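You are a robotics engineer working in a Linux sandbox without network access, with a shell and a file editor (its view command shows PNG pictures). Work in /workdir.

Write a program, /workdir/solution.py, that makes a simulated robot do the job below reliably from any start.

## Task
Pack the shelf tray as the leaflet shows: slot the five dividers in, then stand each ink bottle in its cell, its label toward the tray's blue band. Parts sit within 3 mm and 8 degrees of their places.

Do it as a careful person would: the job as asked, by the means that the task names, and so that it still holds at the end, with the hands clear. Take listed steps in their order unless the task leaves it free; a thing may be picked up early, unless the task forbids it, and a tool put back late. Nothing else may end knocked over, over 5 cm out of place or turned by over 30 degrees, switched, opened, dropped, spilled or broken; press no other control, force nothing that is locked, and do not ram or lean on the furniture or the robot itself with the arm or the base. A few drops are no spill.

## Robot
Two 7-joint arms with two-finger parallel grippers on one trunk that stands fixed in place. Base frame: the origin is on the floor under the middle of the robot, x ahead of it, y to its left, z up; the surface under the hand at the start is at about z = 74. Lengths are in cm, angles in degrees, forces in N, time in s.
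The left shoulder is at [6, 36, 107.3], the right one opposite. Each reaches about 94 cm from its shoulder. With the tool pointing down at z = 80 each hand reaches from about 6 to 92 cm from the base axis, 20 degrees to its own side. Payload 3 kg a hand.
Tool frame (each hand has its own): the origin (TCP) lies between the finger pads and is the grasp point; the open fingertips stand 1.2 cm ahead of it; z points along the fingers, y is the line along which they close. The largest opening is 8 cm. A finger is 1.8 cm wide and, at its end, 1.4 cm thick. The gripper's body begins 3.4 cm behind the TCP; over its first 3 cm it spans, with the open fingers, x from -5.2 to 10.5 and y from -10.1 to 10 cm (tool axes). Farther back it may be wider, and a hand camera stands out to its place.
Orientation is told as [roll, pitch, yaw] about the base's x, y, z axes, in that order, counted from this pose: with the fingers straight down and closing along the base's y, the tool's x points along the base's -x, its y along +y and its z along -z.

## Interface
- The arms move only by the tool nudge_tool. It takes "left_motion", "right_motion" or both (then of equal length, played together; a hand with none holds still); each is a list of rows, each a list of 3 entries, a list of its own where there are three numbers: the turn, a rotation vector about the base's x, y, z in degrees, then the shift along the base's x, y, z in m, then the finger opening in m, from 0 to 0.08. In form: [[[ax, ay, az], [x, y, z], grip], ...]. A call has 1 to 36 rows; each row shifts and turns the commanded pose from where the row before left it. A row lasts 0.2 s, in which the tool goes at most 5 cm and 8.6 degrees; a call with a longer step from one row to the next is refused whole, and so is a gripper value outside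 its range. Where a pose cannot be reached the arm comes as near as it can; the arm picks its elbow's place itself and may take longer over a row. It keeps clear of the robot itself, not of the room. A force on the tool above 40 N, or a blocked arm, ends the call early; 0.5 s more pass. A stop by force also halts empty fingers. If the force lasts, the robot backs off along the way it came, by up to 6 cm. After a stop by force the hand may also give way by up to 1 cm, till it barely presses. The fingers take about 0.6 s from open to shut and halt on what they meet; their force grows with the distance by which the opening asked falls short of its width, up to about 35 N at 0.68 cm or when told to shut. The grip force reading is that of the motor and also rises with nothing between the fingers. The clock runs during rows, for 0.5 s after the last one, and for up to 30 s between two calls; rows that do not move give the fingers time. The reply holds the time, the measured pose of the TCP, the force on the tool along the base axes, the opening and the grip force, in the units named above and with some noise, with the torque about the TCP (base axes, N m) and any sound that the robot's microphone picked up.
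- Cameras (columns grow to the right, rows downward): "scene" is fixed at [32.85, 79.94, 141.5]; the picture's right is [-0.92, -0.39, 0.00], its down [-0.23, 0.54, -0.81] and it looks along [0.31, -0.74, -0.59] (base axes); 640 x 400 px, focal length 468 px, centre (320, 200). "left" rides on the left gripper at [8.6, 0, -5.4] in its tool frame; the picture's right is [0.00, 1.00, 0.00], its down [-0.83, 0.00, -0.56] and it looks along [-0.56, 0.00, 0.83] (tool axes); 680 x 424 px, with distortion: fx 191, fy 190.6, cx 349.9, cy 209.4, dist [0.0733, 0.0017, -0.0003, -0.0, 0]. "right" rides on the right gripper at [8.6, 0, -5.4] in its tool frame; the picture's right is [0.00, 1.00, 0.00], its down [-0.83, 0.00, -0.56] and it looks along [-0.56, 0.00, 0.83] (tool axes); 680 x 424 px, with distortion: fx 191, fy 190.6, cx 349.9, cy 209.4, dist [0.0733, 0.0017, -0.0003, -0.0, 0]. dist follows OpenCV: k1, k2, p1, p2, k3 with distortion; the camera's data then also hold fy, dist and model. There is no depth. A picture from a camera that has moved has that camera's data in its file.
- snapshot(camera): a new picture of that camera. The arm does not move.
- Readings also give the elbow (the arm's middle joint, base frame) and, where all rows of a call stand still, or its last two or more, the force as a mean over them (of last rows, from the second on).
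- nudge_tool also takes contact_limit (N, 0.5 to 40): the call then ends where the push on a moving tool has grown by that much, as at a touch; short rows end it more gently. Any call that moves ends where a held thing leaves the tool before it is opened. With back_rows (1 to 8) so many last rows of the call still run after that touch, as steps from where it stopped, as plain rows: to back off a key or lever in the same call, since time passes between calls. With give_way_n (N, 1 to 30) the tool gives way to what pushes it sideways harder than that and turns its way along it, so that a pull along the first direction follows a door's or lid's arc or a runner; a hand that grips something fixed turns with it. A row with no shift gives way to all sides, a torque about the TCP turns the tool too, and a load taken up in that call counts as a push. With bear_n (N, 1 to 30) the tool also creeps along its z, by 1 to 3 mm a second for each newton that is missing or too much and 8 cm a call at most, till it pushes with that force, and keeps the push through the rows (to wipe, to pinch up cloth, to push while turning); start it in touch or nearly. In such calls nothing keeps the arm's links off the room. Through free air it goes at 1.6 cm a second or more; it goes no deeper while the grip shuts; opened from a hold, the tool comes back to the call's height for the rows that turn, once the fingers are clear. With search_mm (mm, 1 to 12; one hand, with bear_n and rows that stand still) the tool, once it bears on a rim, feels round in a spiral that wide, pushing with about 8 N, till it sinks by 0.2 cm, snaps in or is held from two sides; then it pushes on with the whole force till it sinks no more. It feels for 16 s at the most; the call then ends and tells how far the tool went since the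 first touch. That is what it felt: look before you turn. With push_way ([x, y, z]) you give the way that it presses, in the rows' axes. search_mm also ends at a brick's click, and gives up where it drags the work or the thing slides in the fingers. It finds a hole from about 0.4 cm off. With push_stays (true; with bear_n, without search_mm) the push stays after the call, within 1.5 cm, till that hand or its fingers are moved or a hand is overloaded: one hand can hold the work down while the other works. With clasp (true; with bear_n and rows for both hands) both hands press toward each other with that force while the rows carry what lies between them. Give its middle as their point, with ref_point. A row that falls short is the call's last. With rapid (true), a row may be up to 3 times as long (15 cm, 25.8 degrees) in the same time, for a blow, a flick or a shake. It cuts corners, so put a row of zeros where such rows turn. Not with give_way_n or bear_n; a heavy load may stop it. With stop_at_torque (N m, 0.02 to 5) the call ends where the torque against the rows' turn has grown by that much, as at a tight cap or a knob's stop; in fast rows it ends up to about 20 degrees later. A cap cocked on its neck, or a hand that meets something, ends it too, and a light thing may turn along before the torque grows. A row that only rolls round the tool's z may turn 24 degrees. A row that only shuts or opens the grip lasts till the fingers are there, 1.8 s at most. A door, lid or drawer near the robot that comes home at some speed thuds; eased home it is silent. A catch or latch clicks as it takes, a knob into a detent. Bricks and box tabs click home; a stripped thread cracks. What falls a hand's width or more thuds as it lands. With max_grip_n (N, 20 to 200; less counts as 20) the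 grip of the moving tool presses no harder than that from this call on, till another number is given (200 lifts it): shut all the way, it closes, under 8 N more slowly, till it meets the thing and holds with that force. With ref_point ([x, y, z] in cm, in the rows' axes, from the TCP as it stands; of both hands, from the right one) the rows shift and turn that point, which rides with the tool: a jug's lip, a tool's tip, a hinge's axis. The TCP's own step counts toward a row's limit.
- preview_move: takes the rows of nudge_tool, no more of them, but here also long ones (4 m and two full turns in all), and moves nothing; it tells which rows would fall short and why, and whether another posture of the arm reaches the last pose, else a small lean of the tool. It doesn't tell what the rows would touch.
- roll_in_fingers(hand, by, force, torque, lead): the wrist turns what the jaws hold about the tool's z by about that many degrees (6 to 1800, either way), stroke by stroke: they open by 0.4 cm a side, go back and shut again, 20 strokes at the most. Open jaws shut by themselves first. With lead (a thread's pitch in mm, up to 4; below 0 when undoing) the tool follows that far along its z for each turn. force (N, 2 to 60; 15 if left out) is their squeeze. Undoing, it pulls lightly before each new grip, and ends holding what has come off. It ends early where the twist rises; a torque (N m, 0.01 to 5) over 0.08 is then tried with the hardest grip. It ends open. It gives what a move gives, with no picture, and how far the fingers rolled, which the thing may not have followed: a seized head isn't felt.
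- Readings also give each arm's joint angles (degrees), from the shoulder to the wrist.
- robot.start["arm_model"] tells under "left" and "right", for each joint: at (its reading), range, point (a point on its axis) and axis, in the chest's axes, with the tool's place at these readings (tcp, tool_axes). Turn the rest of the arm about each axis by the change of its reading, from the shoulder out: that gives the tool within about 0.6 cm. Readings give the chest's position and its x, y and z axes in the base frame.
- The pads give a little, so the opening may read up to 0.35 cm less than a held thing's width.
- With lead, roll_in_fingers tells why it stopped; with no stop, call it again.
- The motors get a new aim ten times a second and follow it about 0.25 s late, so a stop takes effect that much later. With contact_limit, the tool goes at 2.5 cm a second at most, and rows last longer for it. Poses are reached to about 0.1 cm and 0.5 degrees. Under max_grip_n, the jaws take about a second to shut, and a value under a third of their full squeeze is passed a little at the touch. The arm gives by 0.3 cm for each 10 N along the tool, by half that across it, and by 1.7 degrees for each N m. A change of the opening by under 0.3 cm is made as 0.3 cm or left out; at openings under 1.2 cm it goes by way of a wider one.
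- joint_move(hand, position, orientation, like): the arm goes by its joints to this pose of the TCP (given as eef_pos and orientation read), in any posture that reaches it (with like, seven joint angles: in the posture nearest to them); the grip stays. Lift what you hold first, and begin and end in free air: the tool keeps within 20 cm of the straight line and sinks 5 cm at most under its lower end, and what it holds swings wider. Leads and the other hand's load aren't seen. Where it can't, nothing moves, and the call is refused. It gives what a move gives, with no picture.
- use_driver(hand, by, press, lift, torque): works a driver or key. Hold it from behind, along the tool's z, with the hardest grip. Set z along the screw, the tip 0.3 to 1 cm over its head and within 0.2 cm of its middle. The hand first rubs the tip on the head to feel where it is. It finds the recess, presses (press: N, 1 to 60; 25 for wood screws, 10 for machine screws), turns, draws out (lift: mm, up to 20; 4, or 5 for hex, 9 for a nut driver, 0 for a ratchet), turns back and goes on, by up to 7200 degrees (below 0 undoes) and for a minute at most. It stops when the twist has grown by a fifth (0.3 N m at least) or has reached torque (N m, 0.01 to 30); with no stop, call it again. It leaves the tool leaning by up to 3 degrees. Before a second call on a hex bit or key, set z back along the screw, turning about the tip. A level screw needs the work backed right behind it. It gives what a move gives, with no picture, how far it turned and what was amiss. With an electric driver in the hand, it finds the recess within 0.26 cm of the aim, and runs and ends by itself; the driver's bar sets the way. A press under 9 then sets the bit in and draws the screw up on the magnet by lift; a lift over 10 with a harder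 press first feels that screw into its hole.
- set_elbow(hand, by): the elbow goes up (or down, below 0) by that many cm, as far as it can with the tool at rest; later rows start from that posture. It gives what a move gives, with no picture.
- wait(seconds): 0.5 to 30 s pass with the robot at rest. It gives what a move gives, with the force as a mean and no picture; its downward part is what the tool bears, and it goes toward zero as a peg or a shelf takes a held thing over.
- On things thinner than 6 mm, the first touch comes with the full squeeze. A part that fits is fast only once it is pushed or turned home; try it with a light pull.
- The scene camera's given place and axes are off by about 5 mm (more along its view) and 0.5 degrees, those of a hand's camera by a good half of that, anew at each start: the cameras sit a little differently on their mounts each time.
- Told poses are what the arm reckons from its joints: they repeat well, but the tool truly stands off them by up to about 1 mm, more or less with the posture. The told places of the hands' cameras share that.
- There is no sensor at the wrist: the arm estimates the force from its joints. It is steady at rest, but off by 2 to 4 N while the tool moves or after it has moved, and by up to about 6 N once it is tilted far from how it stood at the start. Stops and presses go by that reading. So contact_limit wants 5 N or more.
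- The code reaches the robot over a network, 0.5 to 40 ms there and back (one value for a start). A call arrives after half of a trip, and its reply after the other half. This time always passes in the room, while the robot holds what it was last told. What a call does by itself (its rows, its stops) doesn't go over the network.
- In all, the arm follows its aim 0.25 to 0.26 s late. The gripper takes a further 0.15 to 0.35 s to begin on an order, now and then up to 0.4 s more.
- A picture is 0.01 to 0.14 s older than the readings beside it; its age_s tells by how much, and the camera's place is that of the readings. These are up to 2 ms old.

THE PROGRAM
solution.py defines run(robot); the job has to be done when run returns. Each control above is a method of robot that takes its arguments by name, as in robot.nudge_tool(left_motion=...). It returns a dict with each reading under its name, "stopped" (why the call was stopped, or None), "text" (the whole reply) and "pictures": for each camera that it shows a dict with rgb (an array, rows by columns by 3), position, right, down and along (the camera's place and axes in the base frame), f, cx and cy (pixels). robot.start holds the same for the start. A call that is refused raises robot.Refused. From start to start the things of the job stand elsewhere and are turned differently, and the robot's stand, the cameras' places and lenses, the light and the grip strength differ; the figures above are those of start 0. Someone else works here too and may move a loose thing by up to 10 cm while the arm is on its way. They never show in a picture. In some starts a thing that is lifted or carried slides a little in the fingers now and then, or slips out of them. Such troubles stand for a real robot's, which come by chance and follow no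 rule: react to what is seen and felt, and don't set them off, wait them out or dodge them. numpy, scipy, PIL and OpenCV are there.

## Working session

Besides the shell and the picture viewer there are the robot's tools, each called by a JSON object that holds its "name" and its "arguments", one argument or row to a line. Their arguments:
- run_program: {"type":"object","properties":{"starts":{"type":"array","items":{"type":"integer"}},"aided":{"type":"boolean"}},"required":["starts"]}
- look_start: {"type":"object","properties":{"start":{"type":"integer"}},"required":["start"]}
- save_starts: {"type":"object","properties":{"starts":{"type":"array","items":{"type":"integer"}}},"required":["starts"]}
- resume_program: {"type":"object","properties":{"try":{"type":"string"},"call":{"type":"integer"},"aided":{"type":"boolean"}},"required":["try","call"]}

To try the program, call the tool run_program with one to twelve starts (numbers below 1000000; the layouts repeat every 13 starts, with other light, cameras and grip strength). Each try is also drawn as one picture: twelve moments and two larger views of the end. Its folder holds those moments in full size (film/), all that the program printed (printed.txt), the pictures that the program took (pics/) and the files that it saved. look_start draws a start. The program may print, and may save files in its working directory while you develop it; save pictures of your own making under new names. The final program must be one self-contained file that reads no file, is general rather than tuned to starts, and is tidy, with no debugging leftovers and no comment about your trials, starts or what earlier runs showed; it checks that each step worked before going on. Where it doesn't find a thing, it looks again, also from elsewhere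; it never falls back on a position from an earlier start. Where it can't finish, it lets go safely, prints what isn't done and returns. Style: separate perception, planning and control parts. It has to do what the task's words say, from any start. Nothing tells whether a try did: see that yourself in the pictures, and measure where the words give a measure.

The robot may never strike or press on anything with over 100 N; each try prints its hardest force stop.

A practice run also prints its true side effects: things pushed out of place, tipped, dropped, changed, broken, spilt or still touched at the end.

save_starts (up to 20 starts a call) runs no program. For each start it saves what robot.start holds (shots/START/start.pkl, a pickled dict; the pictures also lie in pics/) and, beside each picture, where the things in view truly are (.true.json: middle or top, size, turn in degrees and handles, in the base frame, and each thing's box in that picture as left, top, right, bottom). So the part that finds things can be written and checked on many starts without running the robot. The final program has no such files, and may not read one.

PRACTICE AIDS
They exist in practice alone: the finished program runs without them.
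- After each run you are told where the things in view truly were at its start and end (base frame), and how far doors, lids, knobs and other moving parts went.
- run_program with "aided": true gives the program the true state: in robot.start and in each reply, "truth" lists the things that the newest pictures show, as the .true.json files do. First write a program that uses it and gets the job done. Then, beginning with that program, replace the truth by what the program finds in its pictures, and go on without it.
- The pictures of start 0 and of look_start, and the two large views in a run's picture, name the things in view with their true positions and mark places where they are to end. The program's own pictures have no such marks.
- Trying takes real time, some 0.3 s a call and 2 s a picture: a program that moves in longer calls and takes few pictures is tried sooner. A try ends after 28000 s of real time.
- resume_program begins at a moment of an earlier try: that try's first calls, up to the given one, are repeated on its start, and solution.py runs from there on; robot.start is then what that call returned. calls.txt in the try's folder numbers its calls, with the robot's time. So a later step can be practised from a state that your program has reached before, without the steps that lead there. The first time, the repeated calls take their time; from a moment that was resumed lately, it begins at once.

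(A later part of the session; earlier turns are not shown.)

```bash
cd /workdir; cat src/0_head.py src/5_world.py
```

```text
"""Packs the shelf tray: five dividers into their slots, then ten ink bottles into their cells.

Lengths are in cm and angles in degrees; frames are 4 x 4 matrices in the robot's base frame.
The file has four parts: perception, planning, control, and the job that ties them together.
"""
import contextlib
import copy
import functools
from dataclasses import dataclass, field

import cv2
import numpy as np
from scipy import ndimage
from scipy.spatial.transform import Rotation, Slerp

# ======================================================================================
# The parts and the robot
# ======================================================================================

TABLE_Z = 74.0

# Tray frame: origin under the middle of the tray, x along it, the blue band on the -y wall.
TRAY_HALF = np.array([12.65, 5.15])
TRAY_HEIGHT, TRAY_FLOOR = 4.0, 0.4
CARD = 0.3
SLOTS_X = (-7.5, -2.5, 2.5, 7.5)
COLUMNS_X = (-10.0, -5.0, 0.0, 5.0, 10.0)
ROWS_Y = (2.5, -2.5)                # the leaflet fills the back row first
COLOURS = ("red", "orange", "green", "blue", "purple")

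# Divider frame: origin in the middle of the foot, x along the card.
DIVIDER_HEIGHT = 3.6
LONG_HALF, SHORT_HALF = 13.2, 5.7
EAR_LENGTH, EAR_HEIGHT = 0.9, 1.8

# Bottle frame: origin in the middle of the foot, the label on the -y face.
BOTTLE_HALF = 2.2
SHOULDER_HEIGHT = 5.8
BOTTLE_HEIGHT = 7.8
CAP_RADIUS = 1.4

HANDS = ("left", "right")
SIDE = {"left": 1.0, "right": -1.0}
SHOULDER = {"left": np.array([6.0, 36.0, 107.3]), "right": np.array([6.0, -36.0, 107.3])}
WRIST_BEHIND, WRIST_ASIDE = 20.7, 8.8       # from the TCP to the wrist's joint, along and across the tool
LEAST_REACH, FULL_REACH = 28.0, 70.8        # from the shoulder to the wrist's joint
TWIST_MIDDLE, FULL_TWIST = {"left": -45.0, "right": 45.0}, 150.0
CROSS_REACH = 28.0                          # how far a hand may go to the other one's side
TOOL_DOWN = np.diag([-1.0, 1.0, -1.0])


# ======================================================================================
# Geometry
# ======================================================================================

def wrap(angle, period=360.0):
    return (angle + period / 2) % period - period / 2


def turn(rotvec):
    return Rotation.from_rotvec(rotvec, degrees=True).as_matrix()


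def turn_of(matrix):
    return Rotation.from_matrix(matrix[:3, :3]).as_rotvec(degrees=True)


def rigid(position, rotation):
    out = np.eye(4)
    out[:3, :3], out[:3, 3] = rotation, position
    return out


def frame(x=0.0, y=0.0, z=0.0, yaw=0.0):
    c, s = np.cos(np.radians(yaw)), np.sin(np.radians(yaw))
    return np.array([[c, -s, 0, x], [s, c, 0, y], [0, 0, 1, z], [0, 0, 0, 1.0]])


def tool_frame(position, yaw, tilt=0.0):
    """The tool pointing down, heading at yaw, its fingers leaning ahead by tilt."""
    return rigid(position, frame(yaw=yaw)[:3, :3] @ turn([0, -tilt, 0]) @ TOOL_DOWN)


def tilt_of(pose):
    return np.degrees(np.arccos(np.clip(pose[2, 2], -1, 1)))


def inverse(pose):
    return rigid(-pose[:3, 3] @ pose[:3, :3], pose[:3, :3].T)


def apply(pose, points):
    return np.asarray(points, float) @ pose[:3, :3].T + pose[:3, 3]


def raised(pose, height):
    return frame(z=height) @ pose


def yaw_of(pose):
    """Heading taken from the y axis, which a lean of the tool leaves level."""
    return np.degrees(np.arctan2(-pose[0, 1], pose[1, 1]))


def gap(a, b):
    """Distance and angle between two frames."""
    return np.linalg.norm(a[:3, 3] - b[:3, 3]), np.linalg.norm(turn_of(inverse(a) @ b))


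def grid(*axes):
    return np.stack(np.meshgrid(*axes, indexing="ij"), -1).reshape(-1, len(axes))


def span(low, high, step):
    return np.linspace(low, high, max(2, int(np.ceil((high - low) / step)) + 1))


def between(a, b, share):
    return rigid(a[:3, 3] + share * (b - a)[:3, 3], turn(share * turn_of(b @ inverse(a))) @ a[:3, :3])


# What goes where in the tray, in the leaflet's order.
DIVIDER_PLACES = [("long", frame(z=TRAY_FLOOR))] + [("short", frame(x, 0, TRAY_FLOOR, 90)) for x in SLOTS_X]
BOTTLE_PLACES = [(colour, frame(x, y, TRAY_FLOOR)) for y in ROWS_Y for colour, x in zip(COLOURS, COLUMNS_X)]



# ======================================================================================
# Perception: what the pictures add up to
# ======================================================================================

@dataclass(eq=False)
class Part:
    """A divider (of kind "long" or "short") or a bottle (its kind is its colour)."""
    kind: str
    pose: np.ndarray
    place: np.ndarray = None        # its pose in the tray's frame, once it is packed
    held: bool = False
    missing: bool = False           # it is not where it was last seen
    seen_from: float = 99.0         # how near the camera was that gave its pose
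    faces: np.ndarray = field(default_factory=lambda: np.zeros(4))      # evidence of a bottle's label
    eyes: list = field(default_factory=list)        # from where its label has been looked for
    failures: int = 0               # how often picking it up or finding it has failed

    @property
    def name(self):
        return f"{self.kind} {'bottle' if self.is_bottle else 'divider'}"

    @property
    def is_bottle(self):
        return self.kind in COLOURS

    @property
    def middle(self):
        return apply(self.pose, [0, 0, (BOTTLE_HEIGHT if self.is_bottle else DIVIDER_HEIGHT) / 2])

    @property
    def is_loose(self):
        return self.place is None and not self.held

    @property
    def is_upright(self):
        return self.pose[2, 2] > 0.995

    @property
    def is_labelled(self):
        """Whether it is known which face of a bottle bears the label."""
        return self.faces[0] - self.faces[1:].max() > 0.3

    def blocks(self, pose=None):
        pose = self.pose if pose is None else pose
        return bottle_blocks(pose) if self.is_bottle else divider_blocks(pose, self.kind)

    def surface(self, pose):
        return np.vstack([block.surface(1.0) for block in self.blocks(pose)])

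    def put(self, pose):
        """Notes that it is somewhere new, turned in some unknown way."""
        self.pose, self.place, self.missing, self.seen_from = pose, None, False, 99.0
        self.faces, self.eyes = np.zeros(4), []


def tray_blocks(pose, solid=False):
    (x, y), z = TRAY_HALF, TRAY_HEIGHT / 2
    if solid:
        return [Block(pose @ frame(z=z), (x, y, z))]
    return [Block(pose @ frame(z=TRAY_FLOOR / 2), (x, y, TRAY_FLOOR / 2))] + [
        block for side in (-1, 1) for block in (Block(pose @ frame(0, side * (y - CARD / 2), z), (x, CARD / 2, z)),
                                                Block(pose @ frame(side * (x - CARD / 2), 0, z), (CARD / 2, y, z)))]


def rack_blocks(pose):
    board = Block(pose @ frame(*RACK_MIDDLE, RACK_THICKNESS / 2), (*RACK_HALF, RACK_THICKNESS / 2))
    rail = (RAIL_HEIGHT - RACK_THICKNESS) / 2
    return [board] + [Block(pose @ slot @ frame(0, side * 0.7, rail), (4.1 if k else 9.6, 0.5, rail))
                      for k, slot in enumerate(RACK_SLOTS) for side in (-1, 1)]


class Relief:
    """For each spot of the table, how high a point has to be to pass over everything with a margin."""
    STEP = 0.5
    X, Y = np.arange(10, 120, STEP), np.arange(-85, 85, STEP)

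    def __init__(self, blocks, floor, aside, above):
        top = np.full((len(self.X), len(self.Y)), TABLE_Z + floor - above, np.float32)
        for block in blocks:
            thick = Block(block.pose, np.maximum(block.half, self.STEP / 2))
            extent = np.abs(block.pose[:2, :3]) @ thick.half
            rows, columns = (np.abs(axis - middle) <= half for axis, middle, half in zip((self.X, self.Y), block.pose[:2, 3], extent))
            spots = grid(self.X[rows], self.Y[columns], [TABLE_Z])
            height = TABLE_Z + 100 * (1 - thick.entry(spots + [0, 0, 100], spots))
            top[np.ix_(rows, columns)] = np.maximum(top[np.ix_(rows, columns)], height.reshape(rows.sum(), columns.sum()))
        size = 2 * round(aside / self.STEP) + 1
        self.top = cv2.dilate(top, cv2.getStructuringElement(cv2.MORPH_ELLIPSE, (size, size))) + above

    def at(self, x, y):
        return self.top[tuple(np.clip(np.rint((value - axis[0]) / self.STEP).astype(int), 0, len(axis) - 1)
                              for value, axis in ((x, self.X), (y, self.Y)))]


class World:
    """The things on the table, kept up to date from every picture."""

    def __init__(self):
        self.tray = None
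        self.tray_missing = False
        self.rack = None
        self.fixed = []
        self.parts = []

    def of_kind(self, kind):
        return [part for part in self.parts if part.kind == kind]

    def at_hand(self, kind):
        """The parts of a kind that wait to be packed, each in a known place and upright."""
        return [part for part in self.of_kind(kind) if part.is_loose and not part.missing and part.is_upright]

    def packed_at(self, place):
        return next((part for part in self.parts if part.place is not None
                     and np.linalg.norm(part.place[:2, 3] - place[:2, 3]) < 0.5), None)

    def blocks(self, *but, solid_tray=False):
        blocks = list(self.fixed)
        if self.tray is not None:
            blocks += tray_blocks(self.tray, solid_tray)
        if self.rack is not None:
            blocks += rack_blocks(self.rack)
        return blocks + [block for part in self.parts if part not in but for block in part.blocks()]

    def screens(self, *but):
        """What may hide things from a camera."""
        blocks = [] if self.tray is None else tray_blocks(self.tray)
        return blocks + [block for part in self.parts if part not in but and not part.missing for block in part.blocks()]

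    def on_open_table(self, pose):
        """Whether a bottle in this pose stands on the table, beside the tray and the rack."""
        bases = tray_blocks(self.tray, True) + ([] if self.rack is None else rack_blocks(self.rack)[:1])
        return pose[2, 2] > 0.995 and pose[2, 3] < TABLE_Z + 0.3 and all(base.distance(pose[:3, 3]) > 1.5 for base in bases)

    def is_ready(self, part):
        """Whether a loose part stands on the open table or in the rack, and so is known well enough to be packed."""
        if part.is_bottle:
            return self.on_open_table(part.pose)
        return part.is_upright and np.isclose(part.pose[2, 3] - TABLE_Z, (0, RACK_THICKNESS), atol=0.01).any()

    def racked(self):
        """The dividers that were last seen in the rack, by the numbers of their slots."""
        return {k: part for k, slot in enumerate(RACK_SLOTS) for part in self.parts
                if part.is_loose and not part.is_bottle and gap(part.pose, self.rack @ slot)[0] < 0.8}

    def move_tray(self, pose):
        self.tray, self.tray_missing = pose, False
        for part in self.parts:
            if part.place is not None:
                part.pose = pose @ part.place

    def tray_strips(self):
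        return np.vstack([rim_strips()] + [moved_strips(part.place, top_strips(part.kind == "long"))
                                           for part in self.parts if part.place is not None and not part.is_bottle])

    def track_tray(self, view):
        """Refits the tray; tells whether the picture shows it well."""
        fit = fit_strips([view], self.tray, self.tray_strips(), self.screens(), (0.7, 0.3), (0.3, 0.3, 1.0))
        shown = fit.count >= 4 and fit.share >= 0.5
        near = tray_blocks(self.tray, True)[0].distance(view.eye) < 22
        if shown and (near or gap(fit.pose, self.tray)[0] > 0.5):
            self.move_tray(fit.pose)
        elif near and fit.count >= 6 and fit.share < 0.3:
            self.tray_missing = True
        return shown

    def track_rack(self, views):
        """Follows the rack, with the dividers in it, if some pictures show it elsewhere."""
        racked = self.racked()
        if any(part.missing for part in racked.values()):
            fit = fit_rack(views, rack_guesses(table_map(views, RACK_THICKNESS, brownness))[0], racked)
            if fit.share > 0.65 and fit.count >= 4 and gap(fit.pose, self.rack)[0] > 1.5:
                self.rack = fit.pose
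                for k, part in racked.items():
                    part.pose = self.rack @ RACK_SLOTS[k]

    def track_bottles(self, view):
        """Refits the standing bottles that the picture shows, and notes those that have gone or come."""
        shown, strangers = [], []
        for colour, x, y in cap_tops(view):
            guess = frame(x, y, TABLE_Z)
            near = [part for part in self.of_kind(colour) if np.linalg.norm(part.pose[:2, 3] - (x, y)) < 3.2]
            screens = self.screens(*near)
            if any(not part.is_loose for part in near) or bottle_filling(view, colour, guess, screens)[1] < 0.5:
                continue
            fit = fit_standing([view], colour, guess, screens)
            if fit.share < 0.5 or bottle_filling(view, colour, fit.pose, screens)[1] < 0.7 or not self.on_open_table(fit.pose):
                continue
            if near:
                self._refit(near[0], fit.pose, view)
                shown.append(near[0])
            else:
                strangers.append((colour, fit.pose))
        for part in self.parts:
            if part.is_bottle and part.is_loose and part not in shown:
                sight, filling = bottle_filling(view, part.kind, part.pose, self.screens(part))
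                part.missing |= sight > 0.5 and filling < 0.35 and np.linalg.norm(part.pose[:3, 3] - view.eye) < 50
        for colour, pose in strangers:
            part = self._claim(colour, pose, shown)
            if part:
                self._refit(part, pose, view)
                shown.append(part)
        for part in shown:
            self.weigh_label(part, view)
        return shown

    def _claim(self, colour, pose, shown):
        """The bottle that has turned up at a new place."""
        if len(self.of_kind(colour)) < len(ROWS_Y):
            self.parts.append(Part(colour, pose))
            return self.parts[-1]
        free = [part for part in self.of_kind(colour) if part.is_loose and part not in shown]
        part = min(free, key=lambda part: gap(part.pose, pose)[0] - 30 * part.missing, default=None)
        if part:
            part.put(pose)
        return part

    @staticmethod
    def _refit(part, pose, view):
        pose = pose @ frame(yaw=90 * np.round((yaw_of(part.pose) - yaw_of(pose)) / 90))
        shift, angle = gap(part.pose, pose)
        distance = np.linalg.norm(pose[:3, 3] - view.eye)
        if shift > 1.0 or angle > 20 or part.missing:
            part.put(pose)
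        if distance < 1.2 * part.seen_from or distance < 25:
            part.pose, part.seen_from = pose, distance
        part.missing = False

    def clues(self, part, views):
        """What pictures tell of a missing part."""
        family = [other for other in self.parts if not other.missing
                  and (other.kind == part.kind if part.is_bottle else not other.is_bottle)]
        alike = [block for other in family for block in other.blocks()]
        rims = [Block(wall.pose @ frame(z=TRAY_HEIGHT / 2 - 0.1), (*wall.half[:2], 0.1)) for wall in tray_blocks(self.tray)[1:]]
        rack, band = rack_blocks(self.rack), Block(self.tray @ frame(0, -TRAY_HALF[1], 1.15), (TRAY_HALF[0], 0.05, 0.7))
        lookalikes = self.fixed + alike + rack + [band] * (part.kind == "blue")
        return [Clues(view, part.kind, self.screens(part) + rack, lookalikes, alike + rims) for view in views]

    def find_bottle(self, part, clues):
        """Fits a missing bottle in any pose to pictures from several sides; tells whether it was found."""
        views, screens = [clue.view for clue in clues], self.screens(part)
        for middle in stray_places(clues, 2):
            fits = [fit_bottle(views, part.kind, pose, (0.4, 0.4, 0.4, 8, 8, 8), screens, False, (0.6, 0.4, 0.2))
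                    for pose, _ in stray_bottles(clues, middle, screens + rack_blocks(self.rack))[:4]]
            fit = max(fits, key=lambda fit: fit.share)
            if fit.share > 0.45 and fit.count >= 25:
                part.put(settled(fit.pose))
                return True
        return False

    def find_divider(self, part, clues, spot):
        """Fits a missing divider in any pose to pictures from several sides of a spot; tells whether it was found."""
        taken = [k for k, other in self.racked().items() if not other.missing]
        slots = [self.rack @ slot for k, slot in enumerate(RACK_SLOTS) if k not in taken and (k == 0) == (part.kind == "long")]
        places = [place for kind, place in DIVIDER_PLACES if kind == part.kind and not self.packed_at(place)]
        hints = [part.pose, *slots, *(self.tray @ place for place in places)]
        heights = Relief(self.screens(part) + rack_blocks(self.rack), 0, 0, 0).at
        search = DividerSearch(clues, part.kind)
        pose, merit = max((search.anywhere(middle, hints, heights) for middle in [*stray_places(clues, 2), spot]),
                          key=lambda found: found[1])
        if merit < 2.05:
            return False
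        part.put(pose)
        on_table = frame(*apply(pose, search.CENTRE)[:2], TABLE_Z, yaw_of(pose))
        for seat in [*slots, on_table]:
            seated = search.seated(pose, seat)
            if seated is not None:
                part.pose = search.upright(seated, freedom=float(seat is on_table))
        for place in places:
            seated = search.seated(pose, self.tray @ place)
            if seated is not None and gap(seated, self.tray @ place)[0] < 0.5:
                part.place, part.pose = place, self.tray @ place
        return True

    def refit(self, part, view):
        """Fits a part that should be near its known pose to a close picture; tells whether it is there."""
        screens, pose = self.screens(part), part.pose
        if part.is_bottle:
            spread = (0.5, 0.5, 10) if part.is_upright else (0.3, 0.3, 0.3, 3, 3, 3)
            fit = fit_bottle([view], part.kind, pose, spread, screens, part.is_labelled, (0.6, 0.3, 0.2))
            pose, there = fit.pose, fit.share > 0.4 and bottle_filling(view, part.kind, fit.pose, screens)[1] > 0.55
        elif self.is_ready(part):
            fit = fit_strips([view], pose, top_strips(part.kind == "long"), screens, (0.6, 0.25), (0.01, 0.3, 1.0))
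            pose, there = fit.pose, fit.share > 0.5
        else:
            face = apply(pose, grid(np.linspace(-0.7, 0.7, 12) * divider_half(part.kind), (0,), (0.9, 1.8, 2.7)))
            there = (brownness(view.colours(face)) < 0.3)[view.sees(face, screens)].sum() < len(face) / 2
        if there:
            part.pose, part.missing = pose, False
        return there

    def sits(self, part, view):
        """A picture's vote on whether a packed part is in its place: 2 for, -1 against, 0 if it doesn't tell."""
        screens = self.screens(part)
        if part.is_bottle:
            if view.eye[2] - part.pose[2, 3] - BOTTLE_HEIGHT < 0.4 * np.linalg.norm(view.eye - part.pose[:3, 3]):
                return 0
            fit = fit_outline([view], part.kind, lambda *_: disc_outline(), lambda x: part.pose @ frame(*x), (0.3, 0.3),
                              screens, (0.4, 0.2))
            return 0 if fit.count < 9 else 2 if fit.share > 0.45 and gap(fit.pose, part.pose)[0] < 0.4 else -1
        strips = top_strips(part.kind == "long")
        fit = fit_strips([view], part.pose, strips, screens, (0.4,), (0.01, 0.3, 2.0))
        stray = np.linalg.norm(apply(fit.pose, strips[:, 0]) - apply(part.pose, strips[:, 0]), axis=1).max()
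        return 0 if fit.count < 2 else 2 if fit.share > 0.5 and stray < 0.25 else -1

    def weigh_label(self, part, view):
        """Adds what a picture tells of a bottle's label, and turns the bottle's frame to the likeliest face."""
        part.faces = np.clip(part.faces + label_evidence(view, part.kind, part.pose, self.screens(part)), -1, 1)
        if not part.held:
            face = part.faces.argmax()
            part.pose, part.faces = part.pose @ frame(yaw=90 * face), np.roll(part.faces, -face)
```

```bash
cd /workdir; cat src/6_plan.py
```

```text
# ======================================================================================
# Planning: reach, clearance and paths
# ======================================================================================

HOVER = 8.0


def strain(hand, poses):
    """How far the arm must stretch for tool poses, and how far its last joint is from mid-range."""
    way = SHOULDER[hand] - poses[..., :3, 3] + WRIST_BEHIND * poses[..., :3, 2]
    x, y, z = np.moveaxis((way[..., None] * poses[..., :3, :3]).sum(-2), -1, 0)
    reach = np.hypot(np.hypot(x, y) - WRIST_ASIDE, z)
    return reach, np.abs(wrap(np.degrees(np.arctan2(y, x)) - TWIST_MIDDLE[hand]))


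def reaches(hand, poses, spare=0.0):
    reach, twist = strain(hand, poses)
    return ((reach < FULL_REACH - spare) & (reach > LEAST_REACH) & (twist < FULL_TWIST - 4 * spare)
            & (SIDE[hand] * poses[..., 1, 3] > spare - CROSS_REACH))


def effort(hand, poses):
    """A cost that grows toward the ends of the arm's ranges."""
    reach, twist = strain(hand, poses)
    return 0.2 * np.maximum(reach - 66, 0) + (twist / 130) ** 4


def natural_posture(hand, pose):
    """Joint angles near those with which the arm reaches a pose with its elbow up."""
    way = pose[:2, 3] - SHOULDER[hand][:2]
    heading = -SIDE[hand] * np.degrees(np.arctan2(way[1], way[0]))
    return [heading, 20.0, 0.0, 110.0, 0.0, 50.0, wrap(heading + SIDE[hand] * yaw_of(pose) + 45) - 45]


def hand_blocks(opening):
    """The fingers, their links, the gripper's body, its camera and the wrist, in the tool's frame."""
    fingers = [Block(frame(0, side * (opening / 2 + 0.7), 0.1), (0.9, 0.7, 1.1)) for side in (-1, 1)]
    links = [Block(frame(0, side * (opening / 2 + 1.6), -2.8), (1.0, 1.0, 0.6)) for side in (-1, 1)]
    return fingers + links + [Block(frame(-0.95, 0, -6.7), (4.25, 10.1, 3.3)), Block(frame(5.5, 0, -7.5), (2.3, 2.1, 1.5)),
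                              Block(CAMERA_MOUNT @ frame(z=-1.25), (2.1, 2.1, 1.25)), Block(frame(z=-18.5), (5.5, 5.5, 8.5), 5.5)]


def hand_points(opening):
    steps = (0.5, 0.5, 1.0, 1.0, 1.7, 2.2, 1.1, 3.7)
    return np.vstack([block.surface(step) for block, step in zip(hand_blocks(opening), steps)])


def clearance(points, blocks):
    """The least distance of the points from the table and the blocks, as far as it is under 5 cm."""
    least = min(5.0, points[:, 2].min() - TABLE_Z)
    low, high = points.min(0), points.max(0)
    for block in blocks:
        extent = np.abs(block.pose[:3, :3]) @ block.half + least
        if (np.abs(np.clip(block.pose[:3, 3], low, high) - block.pose[:3, 3]) < extent).all():
            least = min(least, block.distance(points).min())
    return least


def undersides(points):
    """Of the points over each small square, the lowest."""
    points = points[np.argsort(points[:, 2])]
    return points[np.unique(np.rint(points[:, :2] / 1.2) @ [1, 1000], return_index=True)[1]]


def turnings(start, end, shares):
    """Ways to turn from one orientation to another: either way round the upright, early to late or in mid-way."""
    whole = Rotation.from_matrix(end[:3, :3] @ start[:3, :3].T).as_quat()
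    yaw = wrap(2 * np.degrees(np.arctan2(whole[2], whole[3])))
    swing = turn_of(frame(yaw=-yaw) @ end @ inverse(start))
    for angle in (yaw, yaw - 360 * np.sign(yaw)):
        for share in (shares, ramp(shares, 0.25, 0.75)):
            yield turn(np.outer(share, [0, 0, angle])) @ turn(np.outer(share, swing)) @ start[:3, :3], share * np.hypot(angle, np.linalg.norm(swing))


def route(hand, start, end, points, relief, slope, height_cost):
    """A curved path between two tool poses that is no higher than it must be, with its cost; None if there is none.

    It may rise straight up from the start and sink straight down to the end."""
    s = np.linspace(0, 1, 41)
    blend = np.stack([(1 - s) ** 3, 3 * s * (1 - s) ** 2, 3 * s ** 2 * (1 - s), s ** 3], 1)
    bends = np.random.default_rng(0).normal(size=(240, 2, 2)) * np.linspace(0, 24, 240)[:, None, None]
    controls = np.linspace(start[:2, 3], end[:2, 3], 4) + np.pad(bends, ((0, 0), (1, 1), (0, 0)))
    places = blend @ controls
    run = np.pad(np.linalg.norm(np.diff(places, axis=1), axis=2).cumsum(1), ((0, 0), (1, 0)))
    best = None
    for rotations, turned in turnings(start, end, s):
        if best is not None and 0.1 * turned[-1] > best[1]:
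            continue
        need = np.empty(run.shape)
        for k, rotation in enumerate(rotations):
            low = undersides(points @ rotation.T)
            need[:, k] = (relief.at(places[:, k, :1] + low[:, 0], places[:, k, 1:] + low[:, 1]) - low[:, 2]).max(1)
        lowest = np.array([(points @ rotation[2]).min() for rotation in rotations])
        need[:, [0, -1]] = np.maximum(need[:, [0, -1]], [start[2, 3], end[2, 3]])
        way = run + 0.1 * turned
        heights = (need[:, None] - slope * np.maximum(np.abs(way[:, None] - way[..., None]) - 1.5, 0)).max(2)
        poses = np.tile(np.eye(4), (*run.shape, 1, 1))
        poses[..., :3, :3], poses[..., :2, 3], poses[..., 2, 3] = rotations, places, heights
        reach, twist = strain(hand, poses)
        limit = max(FULL_REACH, *reach[0, [0, -1]]) + 0.1, max(FULL_TWIST, *twist[0, [0, -1]]) + 1
        fine = ((reach < limit[0]) & (reach > LEAST_REACH) & (twist < limit[1]) & (heights < TABLE_Z + 45)
                & (places[..., 0] > 30) & (np.abs(places[..., 1]) < 62)).all(1)
        over = np.maximum(heights + lowest - TABLE_Z - 1.5, 0)
        cost = (np.diff(way, axis=1) * (1 + height_cost * over[:, 1:])).sum(1) + np.abs(np.diff(heights, axis=1)).sum(1)
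        k = np.where(fine, cost, np.inf).argmin()
        if fine[k] and (best is None or cost[k] < best[1]):
            best = poses[k], cost[k]
    return best


def legs(start, path, end):
    """A route as legs: a straight rise or descent of some length is a leg of its own."""
    rise, descent = int(path[0, 2, 3] - start[2, 3] > 0.5), int(path[-1, 2, 3] - end[2, 3] > 0.5)
    return [path[:1]] * rise + [path if descent else [*path[:-1], end]] + [end] * descent


def paced(poses, step, swing=8.0):
    """The path through the poses in steps of at most step cm and swing degrees, gentle at both ends."""
    poses = np.asarray(poses)
    rotations = Rotation.from_matrix(poses[:, :3, :3])
    spans = np.maximum(np.linalg.norm(np.diff(poses[:, :3, 3], axis=0), axis=1) / step,
                       np.degrees((rotations[1:] * rotations[:-1].inv()).magnitude()) / swing)
    times = np.concatenate([[0], np.cumsum(spans + 1e-6)])
    shares = np.ones(int(np.ceil(times[-1])) + 1)
    shares[[0, -1]] = 0.5
    at = np.minimum(np.cumsum(shares) / shares.sum() * times[-1], times[-1])
    places = np.stack([np.interp(at, times, poses[:, k, 3]) for k in range(3)], 1)
    return [rigid(place, rotation) for place, rotation in zip(places, Slerp(times, rotations)(at).as_matrix())]


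# ======================================================================================
# Planning: grasps, moves and viewpoints
# ======================================================================================

@dataclass
class Move:
    """One pick and place: the tool's pose in the part's frame, and where the part is to go."""
    hand: str
    grasp: np.ndarray
    start: np.ndarray
    goal: np.ndarray
    cost: float


ROLLS = (0, 90, -90, 180)       # a divider rests on its foot, on one of its faces, or on its top edge


def resting(roll):
    """The pose of a divider that rests on the origin, rolled about its length."""
    height = CARD if roll % 180 else DIVIDER_HEIGHT
    return rigid([0, 0, height / 2], turn([roll, 0, 0])) @ frame(z=-DIVIDER_HEIGHT / 2)


def righted(pose, roll):
    """A divider's pose, then that pose rolled more and more toward a way of resting; none if it is far from that."""
    base = pose @ inverse(resting(roll))
    lean = np.degrees(np.arctan2(base[2, 1], base[2, 2]))
    if abs(lean) > (40 if roll % 180 else 70):
        return []
    pivot = frame(y=-np.sign(lean) * DIVIDER_HEIGHT / 2) if roll % 180 else frame(z=DIVIDER_HEIGHT)
    return [base @ pivot @ rigid([0, 0, 0], turn([-share * np.clip(lean, -45, 45), 0, 0])) @ inverse(pivot) @ resting(roll)
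            for share in ((0, 0.5, 1) if abs(lean) > 3 else (1,))]


def by_edges(part, grasp):
    """Whether a grasp takes a divider between its top edge and its foot, not by its faces."""
    return not part.is_bottle and abs(grasp[2, 1]) > 0.5


def openings(part, grasp):
    """How wide the fingers are before they take a part, and after they let it go."""
    return (5.0, 3.6) if part.is_bottle else (4.6, 4.6) if by_edges(part, grasp) else (3.0, 2.0)


def tip_depth(tilt):
    """How far the fingertips reach below the TCP."""
    return 1.2 * np.cos(np.radians(tilt)) + 0.9 * abs(np.sin(np.radians(tilt)))


def grasps(part, roll=None):
    """Tool poses in a part's frame, and what each costs.

    For a divider these are the grasps fit for packing it or, given a roll, all those from above as it rests so."""
    options = []
    if part.is_bottle:
        for tilt, yaw in grid(np.arange(-70, 71, 10), np.arange(0, 360, 15)):
            options.append((tool_frame([0, 0, SHOULDER_HEIGHT + tip_depth(tilt) + 0.35], yaw, tilt),
                            0.07 * abs(tilt) + 0.3 * (yaw % 90 != 0)))
    else:
        alongs = (0, -5, 5) if part.kind == "long" else (-2.2, 2.2)
        if roll is not None:
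            alongs += (-11.3, -9, 9, 11.3) if part.kind == "long" else (0, -3.9, 3.9, -4.7, 4.7)
        for tilt, yaw, along in grid(np.arange(-50, 51, 10), (0, 180), alongs):
            height = tip_depth(tilt) + 0.35 if roll in (90, -90) else DIVIDER_HEIGHT
            outward = -along * np.cos(np.radians(yaw))      # toward the camera's side
            end = min(divider_half(part.kind) - 1.8, 7)     # a hand there leaves room for the other one
            cost = 4 * abs(outward / end - 1) if roll else 0.1 * abs(along) - 0.05 * outward
            options.append((inverse(resting(roll or 0)) @ tool_frame([along, 0, height], yaw, tilt), cost + 0.08 * abs(tilt)))
    return np.array([grasp for grasp, _ in options]), np.array([cost for _, cost in options])


def best_move(part, starts, goals, blocks, hand_costs, ceiling=np.inf, roll=None):
    """The cheapest way to take a part from one of the starts to one of the goals in one hand, or None."""
    if not starts or not goals:
        return None
    poses, costs = grasps(part, roll)
    hands = [hand_points(opening) for opening in openings(part, poses[0])]
    ends = [np.array([pose @ poses for pose in side]) for side in (starts, goals)]
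    usable = [(end[..., 2, 2] < -0.25) & (np.abs(end[..., 2, 1]) < (0.25 if part.is_bottle else 0.6)) for end in ends]
    costs = costs + np.array([0.04 * gap(start, starts[0])[1] for start in starts])[:, None, None] * (roll is not None)

    @functools.cache
    def room(side, index, grasp):
        return clearance(apply(ends[side][index, grasp], hands[side]), blocks)

    options = []
    for hand, hand_cost in hand_costs.items():
        first, last = (np.where(reaches(hand, end) & fine, effort(hand, end), np.inf) for end, fine in zip(ends, usable))
        total = first[:, None] + last + costs + hand_cost
        options += [(total[i, j, k], hand, i, j, k) for i, j, k in np.argwhere(total < ceiling)]
    best, least = None, 0.25 if roll is None else 0.1
    for cost, hand, i, j, k in sorted(options):
        if cost < ceiling and room(0, i, k) > least and room(1, j, k) > least:
            cost += sum(1.5 * max(0.0, 1 - value) for value in (room(0, i, k), room(1, j, k)))
            if cost < ceiling:
                best, ceiling = Move(hand, poses[k], starts[i], goals[j], cost), cost
    return best


def free_spots(blocks, near, count, least):
    """Places on the open table in easy reach of both hands, roomy ones near a point first."""
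    spots = grid(np.arange(42, 76, 2.0), np.arange(-40, 31, 2.0), [TABLE_Z + 0.3])
    room = np.min([block.distance(spots) for block in blocks], axis=0)
    rank = np.minimum(room, 12) - 0.08 * np.linalg.norm(spots[:, :2] - near[:2], axis=1) - 0.06 * np.abs(spots[:, 1])
    chosen = []
    for k in np.argsort(-rank):
        if room[k] > least and len(chosen) < count and all(np.linalg.norm(spots[k] - other) > 7 for other in chosen):
            chosen.append(spots[k])
    return [frame(x, y, TABLE_Z) for x, y, _ in chosen]


def stands(part, blocks, count=3, least=4.5, roll=0):
    """Poses in which a part can rest on the open table near where it is."""
    spots = free_spots(blocks, part.middle, count if part.is_bottle else 2 * count, least)
    poses = [spot @ frame(yaw=yaw) for spot in spots for yaw in range(0, 360, 45)]
    if part.is_bottle:
        return poses
    line = grid(np.linspace(-1, 1, 15) * divider_half(part.kind), (0,), (0.3,))
    return [pose @ resting(roll) for pose in poses if min(block.distance(apply(pose, line)).min() for block in blocks) > 4]


def staging_move(part, goals, blocks, hand_costs, roll=0):
    """The cheapest move that puts a part on a free spot, from where one more takes it to a goal, if any is given."""
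    best, ceiling = None, np.inf
    starts, roll = ([part.pose], None) if part.is_bottle else (righted(part.pose, roll), roll)
    spots = stands(part, blocks, roll=roll)
    if best_move(part, starts, spots, blocks, hand_costs, roll=roll) is None:
        return None
    if goals and best_move(part, spots, goals, blocks, hand_costs) is None:
        return None
    for stand in spots:
        move = best_move(part, starts, [stand], blocks, hand_costs, ceiling, roll)
        if move is None:
            continue
        move.cost += np.dot(gap(part.pose, stand), (0.04, 0.003))
        if goals:
            onward = best_move(part, [stand], goals, blocks, {hand: 0.5 * (hand != move.hand) for hand in HANDS},
                               ceiling - move.cost)
            move.cost += onward.cost if onward else np.inf
        if move.cost < ceiling:
            best, ceiling = move, move.cost
    return best


def way_out(hand, tool):
    """The poses by which a hand leaves a divider in the air: straight back, then to its own side."""
    back = tool @ frame(z=-4.5)
    return [back, frame(y=24 * SIDE[hand]) @ back]


def hand_over_move(part, giver, held_by, blocks):
    """How the other hand takes a held divider by its top edge; the move's start is where the two meet. Or None."""
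    taker, = set(HANDS) - {giver}
    poses, costs = grasps(part, 0)
    points, bodies = hand_points(4.8), hand_blocks(4.8)
    turns = Rotation.from_euler("xyz", grid(np.arange(0, 360, 15), np.arange(-30, 31, 15), np.arange(0, 360, 15)), degrees=True)

    def awkward(hand, tools):
        lean = np.linalg.norm(tools[..., :3, 2] - [0.15, -0.7 * SIDE[hand], -0.7], axis=-1)
        return np.where(reaches(hand, tools, 2) & (lean < 0.9), effort(hand, tools) + 4 * lean ** 2, np.inf)

    def room(tool, other):
        return clearance(apply(tool, points), [Block(other @ body.pose, body.half, body.radius) for body in bodies])

    def clear_way(hand, tool, other, meeting):
        back, aside = way_out(hand, tool)
        way = [between(back, aside, share) for share in (0, 0.1, 0.2, 0.4, 0.7, 1)]
        return (clearance(apply(tool, points), blocks) > 2 and reaches(hand, np.array(way)).all() and all(
            room(pose, other) > 1.5 and clearance(apply(pose, points), blocks + part.blocks(meeting)) > 2 for pose in way))

    lifted = [raised(pose, TABLE_Z + 50) for pose in (held_by, *poses)]
    rooms = np.array([room(tool, lifted[0]) for tool in lifted[1:]])
    fit = (rooms > 1.5) & [clearance(apply(raised(pose, TABLE_Z), points), []) > 0.8 for pose in poses]
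    poses, costs = poses[fit], (costs - 1.2 * np.minimum(rooms, 4))[fit]
    for z, x, y in grid(TABLE_Z + np.array([9, 12, 15, 18, 22]), (56, 64), (0, -9, 9)):
        meetings = np.array([rigid([x, y, z], rotation) for rotation in turns.as_matrix()])
        total = awkward(giver, meetings @ held_by)[:, None] + awkward(taker, meetings[:, None] @ poses) + costs
        for i, k in zip(*np.unravel_index(np.argsort(total, axis=None)[:12], total.shape)):
            giving, taking = meetings[i] @ held_by, meetings[i] @ poses[k]
            if (np.isfinite(total[i, k]) and clearance(part.surface(meetings[i]), blocks) > 3
                    and clear_way(giver, giving, taking, meetings[i]) and clear_way(taker, taking, giving, meetings[i])):
                return Move(taker, poses[k], meetings[i], None, total[i, k])
    return None


def drag_move(part, blocks, hand_costs):
    """The shortest drag of a lying divider, under the shut fingers, that gives one of its ends room; or None."""
    outline, end = divider_edges(part.kind, 0.8)[0], divider_half(part.kind) - 1.8
    heading = np.degrees(np.arctan2(part.pose[1, 0], part.pose[0, 0]))
    slope = np.tan(np.arccos(np.clip(abs(part.pose[2, 1]), 0.6, 1)))
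    tools = [tool_frame(part.middle + [0, 0, tip_depth(0) + CARD + slope], heading + yaw) for yaw in (90, 270, 0, 180)]

    def room(pose, points):
        return min(block.distance(apply(pose, points)).min() for block in blocks)

    least = min(0.1, room(part.pose, outline) - 0.15)
    for length, angle in grid((3, 6, 9, 12, 15), np.arange(0, 360, 30)):
        way = np.array([frame(*step * frame(yaw=heading + angle)[:2, 0]) for step in range(length + 1)])
        if not any(room(way[-1] @ part.pose, grid((x,), (0,), (0, DIVIDER_HEIGHT))) > 2.6 for x in (-end, end)):
            continue
        if any(room(shift @ part.pose, outline) < least for shift in way):
            continue
        for tool in tools:
            for hand in sorted(hand_costs, key=hand_costs.get):
                if (reaches(hand, way @ tool, 1).all()
                        and all(clearance(apply(pose, hand_points(0)), blocks) > 0.15 for pose in way @ tool)):
                    return Move(hand, inverse(part.pose) @ tool, part.pose, way[-1] @ part.pose, length)
    return None


def viewpoints(hand, target, distances, blocks, floor):
    """Tool poses, clear of everything and in reach, whose camera looks at a point from these distances."""
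    points = hand_points(5.0)
    poses = []
    for yaw, tilt, below, distance in grid(np.arange(0, 360, 20), (-20, 0, 20), (0, 25), distances):
        pose = tool_frame([0, 0, 0], yaw, tilt)
        pose[:3, 3] = target - apply(pose @ CAMERA_MOUNT, turn([below, 0, 0]) @ [0, 0, distance])
        if reaches(hand, pose, 1) and pose[0, 3] > 34 and abs(pose[1, 3]) < 58:
            placed = apply(pose, points)
            if placed[:, 2].min() > TABLE_Z + floor and clearance(placed, blocks) > 3:
                poses.append(pose)
    return poses


def within_reach(divider):
    """Whether a hand can put a divider in this pose with the tool upright."""
    tools = divider @ np.array([tool_frame([0, 0, DIVIDER_HEIGHT], yaw) for yaw in (0, 180)])
    return any(reaches(hand, tools, 1).any() for hand in HANDS)


def tray_shift(world, hand_costs, suits):
    """The smallest slide of the tray, held by a wall, to a pose that suits; None if there is none or no need."""
    y, tray = TRAY_HALF[1] - CARD / 2, world.tray
    if suits(tray):
        return None
    walls = [(along, side * y, yaw) for along in COLUMNS_X for side in (-1, 1) for yaw in (0, 180)]
    holds = [tool_frame([u, v, TRAY_HEIGHT], yaw) for u, v, yaw in walls]
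    packed = [other for other in world.parts if other.place is not None]
    around = [block for other in world.parts if other.is_loose for block in other.blocks()]
    around += world.fixed + rack_blocks(world.rack)
    outline = Block(frame(z=2.5), (*TRAY_HALF + 0.6, 1.5)).surface(1.0)
    least = min(0.9, clearance(apply(tray, outline), around))
    shifts = [shift for shift in grid(np.arange(-4, 4.1), np.arange(-4, 4.1), np.arange(-20, 21, 5)) if np.hypot(*shift[:2]) <= 4.2]
    for shift in sorted(shifts, key=lambda shift: np.linalg.norm(shift / [1, 1, 5])):
        goal = shifted(tray, shift)
        if not suits(goal):
            continue
        if any(clearance(apply(shifted(tray, share * shift), outline), around) < least for share in (0.5, 1)):
            continue
        moves = [Move(hand, hold, tray, goal, cost + effort(hand, tray @ hold) + 0.1 * abs(hold[0, 3]))
                 for hand, cost in hand_costs.items() for hold in holds if reaches(hand, np.array([tray, goal]) @ hold, 1).all()]
        for move in sorted(moves, key=lambda move: move.cost):
            inside = [block for other in packed for block in other.blocks()]
            if (clearance(apply(tray @ move.grasp, hand_points(2.0)), around + inside) > 0.5
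                    and clearance(apply(goal @ move.grasp, hand_points(2.0)), around) > 0.5):
                return move
    return None
```

```bash
cd /workdir; cat src/7_control.py src/8_job.py
```

```text
# ======================================================================================
# Control
# ======================================================================================

class Setback(Exception):
    """A step did not work; the job looks again and plans anew."""


class Slipped(Setback):
    """What the hand held has left it."""


class Stopped(Setback):
    """The arm met a force that it didn't expect."""


class FellShort(Setback):
    """The arm could not follow a path from the posture that it was in."""


class NoPath(Setback):
    """No path was found, and nothing has moved."""


class Arm:
    """One arm with its gripper and camera. It keeps the commanded pose, on which each row builds."""

    def __init__(self, robot, hand):
        self.robot, self.hand, self.mount = robot, hand, Mount()
        self.part = self.hold = None
        self._read(robot.start)
        self.aim, self.grip = self.pose, self.opening

    def _read(self, reply):
        rotation = Rotation.from_euler("xyz", reply[f"{self.hand}_orientation"], degrees=True).as_matrix()
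        self.pose = rigid(reply[f"{self.hand}_eef_pos"], rotation @ TOOL_DOWN)
        self.opening, self.joints = reply[f"{self.hand}_opening"], reply[f"{self.hand}_joint angles"]
        if self.part:
            self.part.pose = self.pose @ self.hold.pose

    def _rows(self, poses):
        rows = []
        for pose in poses:
            rows.append([turn_of(pose @ inverse(self.aim)).tolist(), ((pose - self.aim)[:3, 3] / 100).tolist(),
                         float(np.clip(self.grip, 0, 8) / 100)])
            self.aim = pose
        return rows

    def follow(self, poses, touch=None):
        """Goes through the poses, one a row. With touch (N) it stops at a contact, and tells whether it did."""
        options = {"contact_limit": touch} if touch else {}
        for first in range(0, len(poses), 36):
            before = self.aim
            try:
                reply = self.robot.nudge_tool(**{f"{self.hand}_motion": self._rows(poses[first:first + 36])}, **options)
            except self.robot.Refused as refusal:
                self.aim = before
                raise Setback(f"a move was refused: {refusal}") from refusal
            self._read(reply)
            shift, angle = gap(self.aim, self.pose)
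            stopped = reply["stopped"]
            self.aim = self.pose if stopped or shift > 0.25 or angle > 1 else between(self.aim, self.pose, 0.25)
            if self.part and self.grip == 0 and ("left the tool" in (stopped or "") or self.opening < 0.1):
                raise Slipped(f"the {self.part.name} slipped out of the fingers")
            if stopped and touch:
                return True
            if stopped:
                raise Stopped(f"the {self.hand} arm was {stopped}")
            if shift > 1.0 or angle > 5:
                raise FellShort(f"the {self.hand} arm fell short")
        return False

    def glide(self, *legs, step=3.0, touch=None):
        """Goes along each leg, a pose or a list of poses, and comes to rest at the end of each."""
        poses, last = [], self.aim
        for leg in legs:
            path = [last, *np.reshape(leg, (-1, 4, 4))]
            if any(max(gap(last, pose)) > 0.02 for pose in path):
                poses += paced(path, step) + [path[-1]]
            last = path[-1]
        return self.follow(poses, touch)

    def feel_down(self, depth, press):
        """Sinks slowly, by depth at most; after a touch it goes press further. Tells whether it touched."""
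        touched = self.glide(raised(self.aim, -depth), step=0.2, touch=6)
        if touched:
            self.follow([raised(self.aim, -press)])
        return touched

    def set_fingers(self, opening):
        """Opens or shuts the fingers. Their first touch on a thin thing can stop them, so they get a second go."""
        self.grip = opening
        try:
            self.follow([self.aim])
        except Stopped:
            self.follow([self.aim])

    def raise_elbow(self):
        """Brings the elbow back up if it has wandered to one side, as it does over many moves."""
        if abs(self.joints[2]) > 25:
            try:
                self._read(self.robot.set_elbow(hand=self.hand, by=20))
            except self.robot.Refused as refusal:
                print(f"The {self.hand} elbow stays where it is: {refusal}")

    def swing_to(self, pose):
        """Goes to a pose by the joints, into the natural posture."""
        angles = Rotation.from_matrix(pose[:3, :3] @ TOOL_DOWN).as_euler("xyz", degrees=True)
        try:
            self._read(self.robot.joint_move(hand=self.hand, position=pose[:3, 3].tolist(), orientation=angles.tolist(),
                                             like=[float(angle) for angle in natural_posture(self.hand, pose)]))
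        except self.robot.Refused as refusal:
            raise Setback(f"the {self.hand} arm found no way: {refusal}") from refusal
        self.aim = self.pose

    def picture(self):
        return View(self.robot.snapshot(camera=self.hand)["pictures"][self.hand], self.mount, self.opening)


# ======================================================================================
# The job: moving about and looking
# ======================================================================================

PARKED = {hand: tool_frame([60, 55 * SIDE[hand], 101], 0) for hand in HANDS}
HOME = {hand: tool_frame([60, 22 * SIDE[hand], 106], 0) for hand in HANDS}
SURVEY = {"left": [tool_frame([47, 16, 98], -15, -10), tool_frame([75, 8, 98], -45), tool_frame([70, 36, 97], 0)],
          "right": [tool_frame([45, -28, 98], 0, -10), tool_frame([70, -46, 98], 40), tool_frame([75, -20, 98], -10),
                    tool_frame([58, 2, 98], -40)]}


class GiveUp(Exception):
    """There is no way to do a step."""


class Scout:
    """Moves the empty hands about, one at a time, and finds out where things are."""

    def __init__(self, robot):
        self.robot = robot
        self.arms = {hand: Arm(robot, hand) for hand in HANDS}
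        self.arm = self.arms["left"]
        self.world = World()

    def other(self, arm):
        return self.arms["right" if arm.hand == "left" else "left"]

    def obstacles(self, arm, *but):
        """Everything that an arm has to keep clear of, the other hand included."""
        other = Block(frame(*self.other(arm).pose[:2, 3], TABLE_Z + 30), (12, 12, 30), 6)
        return self.world.blocks(*but, solid_tray=True) + [other]

    def hand_costs(self):
        return {hand: 0.6 * (hand != self.arm.hand) for hand in HANDS}

    def use(self, hand):
        """Makes a hand the working one, after parking the other."""
        arm = self.arms[hand]
        if gap(self.other(arm).pose, PARKED[self.other(arm).hand])[0] > 2:
            self.fly(self.other(arm), PARKED[self.other(arm).hand])
        self.arm = arm
        return arm

    def fly(self, arm, pose, floor=BOTTLE_HEIGHT + 2):
        """Takes an empty hand to a pose, above the bottles all the way; by way of a fresh posture if need be."""
        relief = Relief(self.obstacles(arm), floor, 2.5, 2.0)
        for afresh in (False, True) if abs(arm.joints[2]) < 80 else (True,):
            if afresh:
                with contextlib.suppress(FellShort):
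                    arm.glide(raised(arm.aim, max(0.0, HOME[arm.hand][2, 3] - arm.aim[2, 3])))
                arm.swing_to(HOME[arm.hand])
            found = route(arm.hand, arm.aim, pose, hand_points(arm.grip), relief, 0.35, 0.0)
            if found:
                with contextlib.suppress(FellShort):
                    arm.glide(*legs(arm.aim, found[0], pose), step=4.7)
                    arm.raise_elbow()
                    return
        raise Setback(f"there is no way for the {arm.hand} hand")

    def look(self):
        """A picture from the working hand, with the world brought up to date from it."""
        view = self.arm.picture()
        self.world.track_tray(view)
        self.world.track_bottles(view)
        return view

    def go_to_see(self, target, distances, merit, floor=BOTTLE_HEIGHT + 2, least=-np.inf):
        """Takes a camera to where it looks at a point and merit(eye) is high; tells whether there is such a place."""
        options = []
        for hand, arm in self.arms.items():
            for pose in viewpoints(hand, target, distances, self.world.blocks(), floor):
                travel = np.dot(gap(arm.pose, pose), (0.002, 0.0004)) + 0.15 * (arm is not self.arm)
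                gain = merit(apply(pose, CAMERA_MOUNT[:3, 3]))
                if gain > least:
                    options.append((gain - travel - 0.05 * effort(hand, pose), hand, pose))
        if options:
            _, hand, pose = max(options, key=lambda option: option[0])
            self.fly(self.use(hand), pose, floor)
        return bool(options)

    def views_round(self, target, count, distances=(20, 26), floor=BOTTLE_HEIGHT + 2):
        """Pictures of a point from as different sides as there are, one after another."""
        ways = []

        def merit(eye):
            way = (eye - target) / np.linalg.norm(eye - target)
            return min([np.linalg.norm(way - other) for other in ways], default=1.0) - 2 * abs(way[2] - 0.85)

        for _ in range(count):
            if not self.go_to_see(target, distances, merit, floor):
                return
            view = self.look()
            ways.append((view.eye - target) / np.linalg.norm(view.eye - target))
            yield view

    def sweep(self):
        """Pictures of the whole table."""
        views = []
        for hand in sorted(HANDS, key=lambda hand: hand != self.arm.hand):
            for pose in SURVEY[hand]:
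                self.fly(self.use(hand), pose, floor=20)
                views.append(self.arm.picture())
        return views

    def tray_views(self, hand, tray):
        """Three close pictures of the tray, with the hand turned between them."""
        way = np.append(tray[:2, 3] - SHOULDER[hand][:2], 0)
        views = []
        for yaw in (-85, 0, 85):
            pose = tool_frame(tray[:3, 3] + [0, 0, 14.5], np.degrees(np.arctan2(way[1], way[0])) + yaw)
            while strain(hand, pose)[0] > FULL_REACH - 1 or clearance(apply(pose, hand_points(8)), self.world.fixed) < 3:
                pose[:3, 3] -= way / np.linalg.norm(way)
            self.fly(self.use(hand), pose)
            views.append(self.arm.picture())
        return views

    def survey(self):
        """Finds the tray, sets the cameras right by it, and finds everything else."""
        world = self.world
        views = [View(self.robot.start["pictures"][hand], arm.mount, arm.opening) for hand, arm in self.arms.items()]
        self.fly(self.arms["right"], PARKED["right"], floor=20)
        for _ in range(4):
            views += self.sweep()
            if self.find_tray(views):
                break
            views = []
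        else:
            raise GiveUp("the tray was not found")
        world.fixed = leaflet_blocks(views, world.tray)
        self.find_rack(views)
        for view in views:
            world.track_bottles(view)
        for part in world.parts:
            part.faces = np.zeros(4)
            for view in views if part.is_bottle else ():
                if bottle_filling(view, part.kind, part.pose, world.screens(part))[1] > 0.6:
                    world.weigh_label(part, view)
        self.find_band(views)

    def find_tray(self, views):
        """Finds the tray but for a half turn, and each camera's mount. Adds its pictures to the views."""
        guesses = tray_guesses(views)
        for guess in guesses:
            self.world.fixed = leaflet_blocks(views, guess)
            tray = self.calibrate_at(self.arm.hand, guess, views)
            if tray is not None:
                tray = self.calibrate_at(self.other(self.arm).hand, tray, views)
                if tray is not None:
                    self.world.move_tray(tray)
                return tray is not None
        return False

    def calibrate_at(self, hand, guess, views):
        """Sets a hand's camera right by the tray, and returns the tray's pose; None if it isn't near the guess."""
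        close = self.tray_views(hand, guess)
        fit = calibrate(close, fit_tray(close, [guess, *tray_guesses(close)]).pose, rim_strips())
        if fit.share < 0.4 or not all(fit_strips([view], fit.pose, rim_strips(), (), (0.3,)).share > 0.3 for view in close):
            self.arm.mount.error = np.eye(4)
            return None
        views += close
        return fit.pose

    def find_rack(self, views):
        world = self.world
        brown = table_map(views, RACK_THICKNESS, brownness)
        for guess in rack_guesses(brown):
            close = []
            for view in self.views_round(guess[:3, 3] + [0, 0, 4], 3, (17, 20)):
                close.append(view)
                fit = fit_rack(close, guess, range(len(RACK_SLOTS)))
                if fit.share > 0.65 and fit.count >= 16:
                    world.rack = fit.pose
                    world.fixed += carton_blocks(brown, fit.pose)
                    world.parts += [Part("short" if k else "long", fit.pose @ slot) for k, slot in enumerate(RACK_SLOTS)]
                    return
        raise GiveUp("the dividers were not found")

    def find_band(self, views):
        """Turns the tray's frame so that the blue band is on its -y wall."""
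        world = self.world
        screens = [block for part in world.parts for block in part.blocks()]
        likely = -1 if sum(band_evidence(view, world.tray, screens) for view in views) > 0 else 1
        evidence = 0.0
        for side in (likely, -likely, likely, -likely):
            if abs(evidence) > 0.3:
                break
            self.go_to_see(world.tray[:3, 3], (22, 27), lambda eye: side * apply(inverse(world.tray), eye)[1] / 20)
            view = self.look()
            if self.refind_tray():
                evidence += band_evidence(view, world.tray, screens)
        if abs(evidence) < 0.15:
            raise GiveUp("the tray's blue band was not found")
        world.move_tray(world.tray @ frame(yaw=180 * (evidence < 0)))

    def refind_tray(self, pictures=None):
        """Looks in one picture after another for the tray, if it has moved; tells whether its place is known."""
        world, views = self.world, []
        if not world.tray_missing:
            return True
        for view in pictures or self.views_round(world.tray[:3, 3], 4, (26, 30), floor=13):
            views.append(view)
            if not world.tray_missing:
                break
            turns = [pose @ frame(yaw=180 * np.round((yaw_of(world.tray) - yaw_of(pose)) / 180))
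                     for pose in tray_guesses(views)]
            fit = fit_tray(views, [world.tray, *turns])
            if fit.share > 0.5 and fit.count >= 8:
                world.move_tray(fit.pose)
                break
        return not world.tray_missing

    def look_everywhere(self):
        views = self.sweep()
        for view in views:
            self.world.track_bottles(view)
        return views

    def read_label(self, part):
        """Looks at a bottle from further sides until it is known where its label is."""
        world = self.world

        def merit(eye):
            gain = 0.0
            for k in np.flatnonzero(part.faces > -0.3):
                face = part.pose @ frame(yaw=90 * k)
                middle = apply(face, [[0, -BOTTLE_HALF, 3.3]])
                slant = -face[:3, 1] @ (eye - middle[0]) / np.linalg.norm(eye - middle)
                gain += ramp(slant, 0.2, 0.55) * all(block.entry(eye, middle)[0] >= 1 for block in world.screens(part))
            return gain * all(np.linalg.norm(eye - other) > 5 for other in part.eyes)

        while not part.is_labelled and len(part.eyes) < 4:
            if not self.go_to_see(apply(part.pose, [0, 0, 4]), (18, 24), merit, least=0.2):
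                return
            eye = self.look().eye
            part.eyes.append(eye)
            if part.missing:
                raise Setback(f"the {part.name} is not where it was")

    def search_round(self, part, spot):
        """Looks for a missing part from several sides of a spot. Returns further spots that seem worth a look."""
        world, views = self.world, []
        for view in self.views_round(spot, 4, (22, 26) if part.is_bottle else (18, 22), floor=13 if part.is_bottle else 11):
            if not part.missing:
                return []
            views.append(view)
        if not views or not self.refind_tray():
            return []
        world.track_rack(views)
        clues = world.clues(part, views)
        found = world.find_bottle(part, clues) if part.is_bottle else world.find_divider(part, clues, spot)
        return [] if found else list(stray_places(clues, 1))

    def locate(self, part):
        """Looks for a missing part round the place where it was last, then all over the table."""
        for spot in self.search_round(part, np.append(part.middle[:2], TABLE_Z + 2.5)):
            self.search_round(part, spot)
        if part.missing:
            for spot in stray_places(self.world.clues(part, self.look_everywhere()), 3):
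                if part.missing:
                    self.search_round(part, spot)
        if part.missing:
            part.failures += 1
            raise Setback(f"the {part.name} was not found")
```

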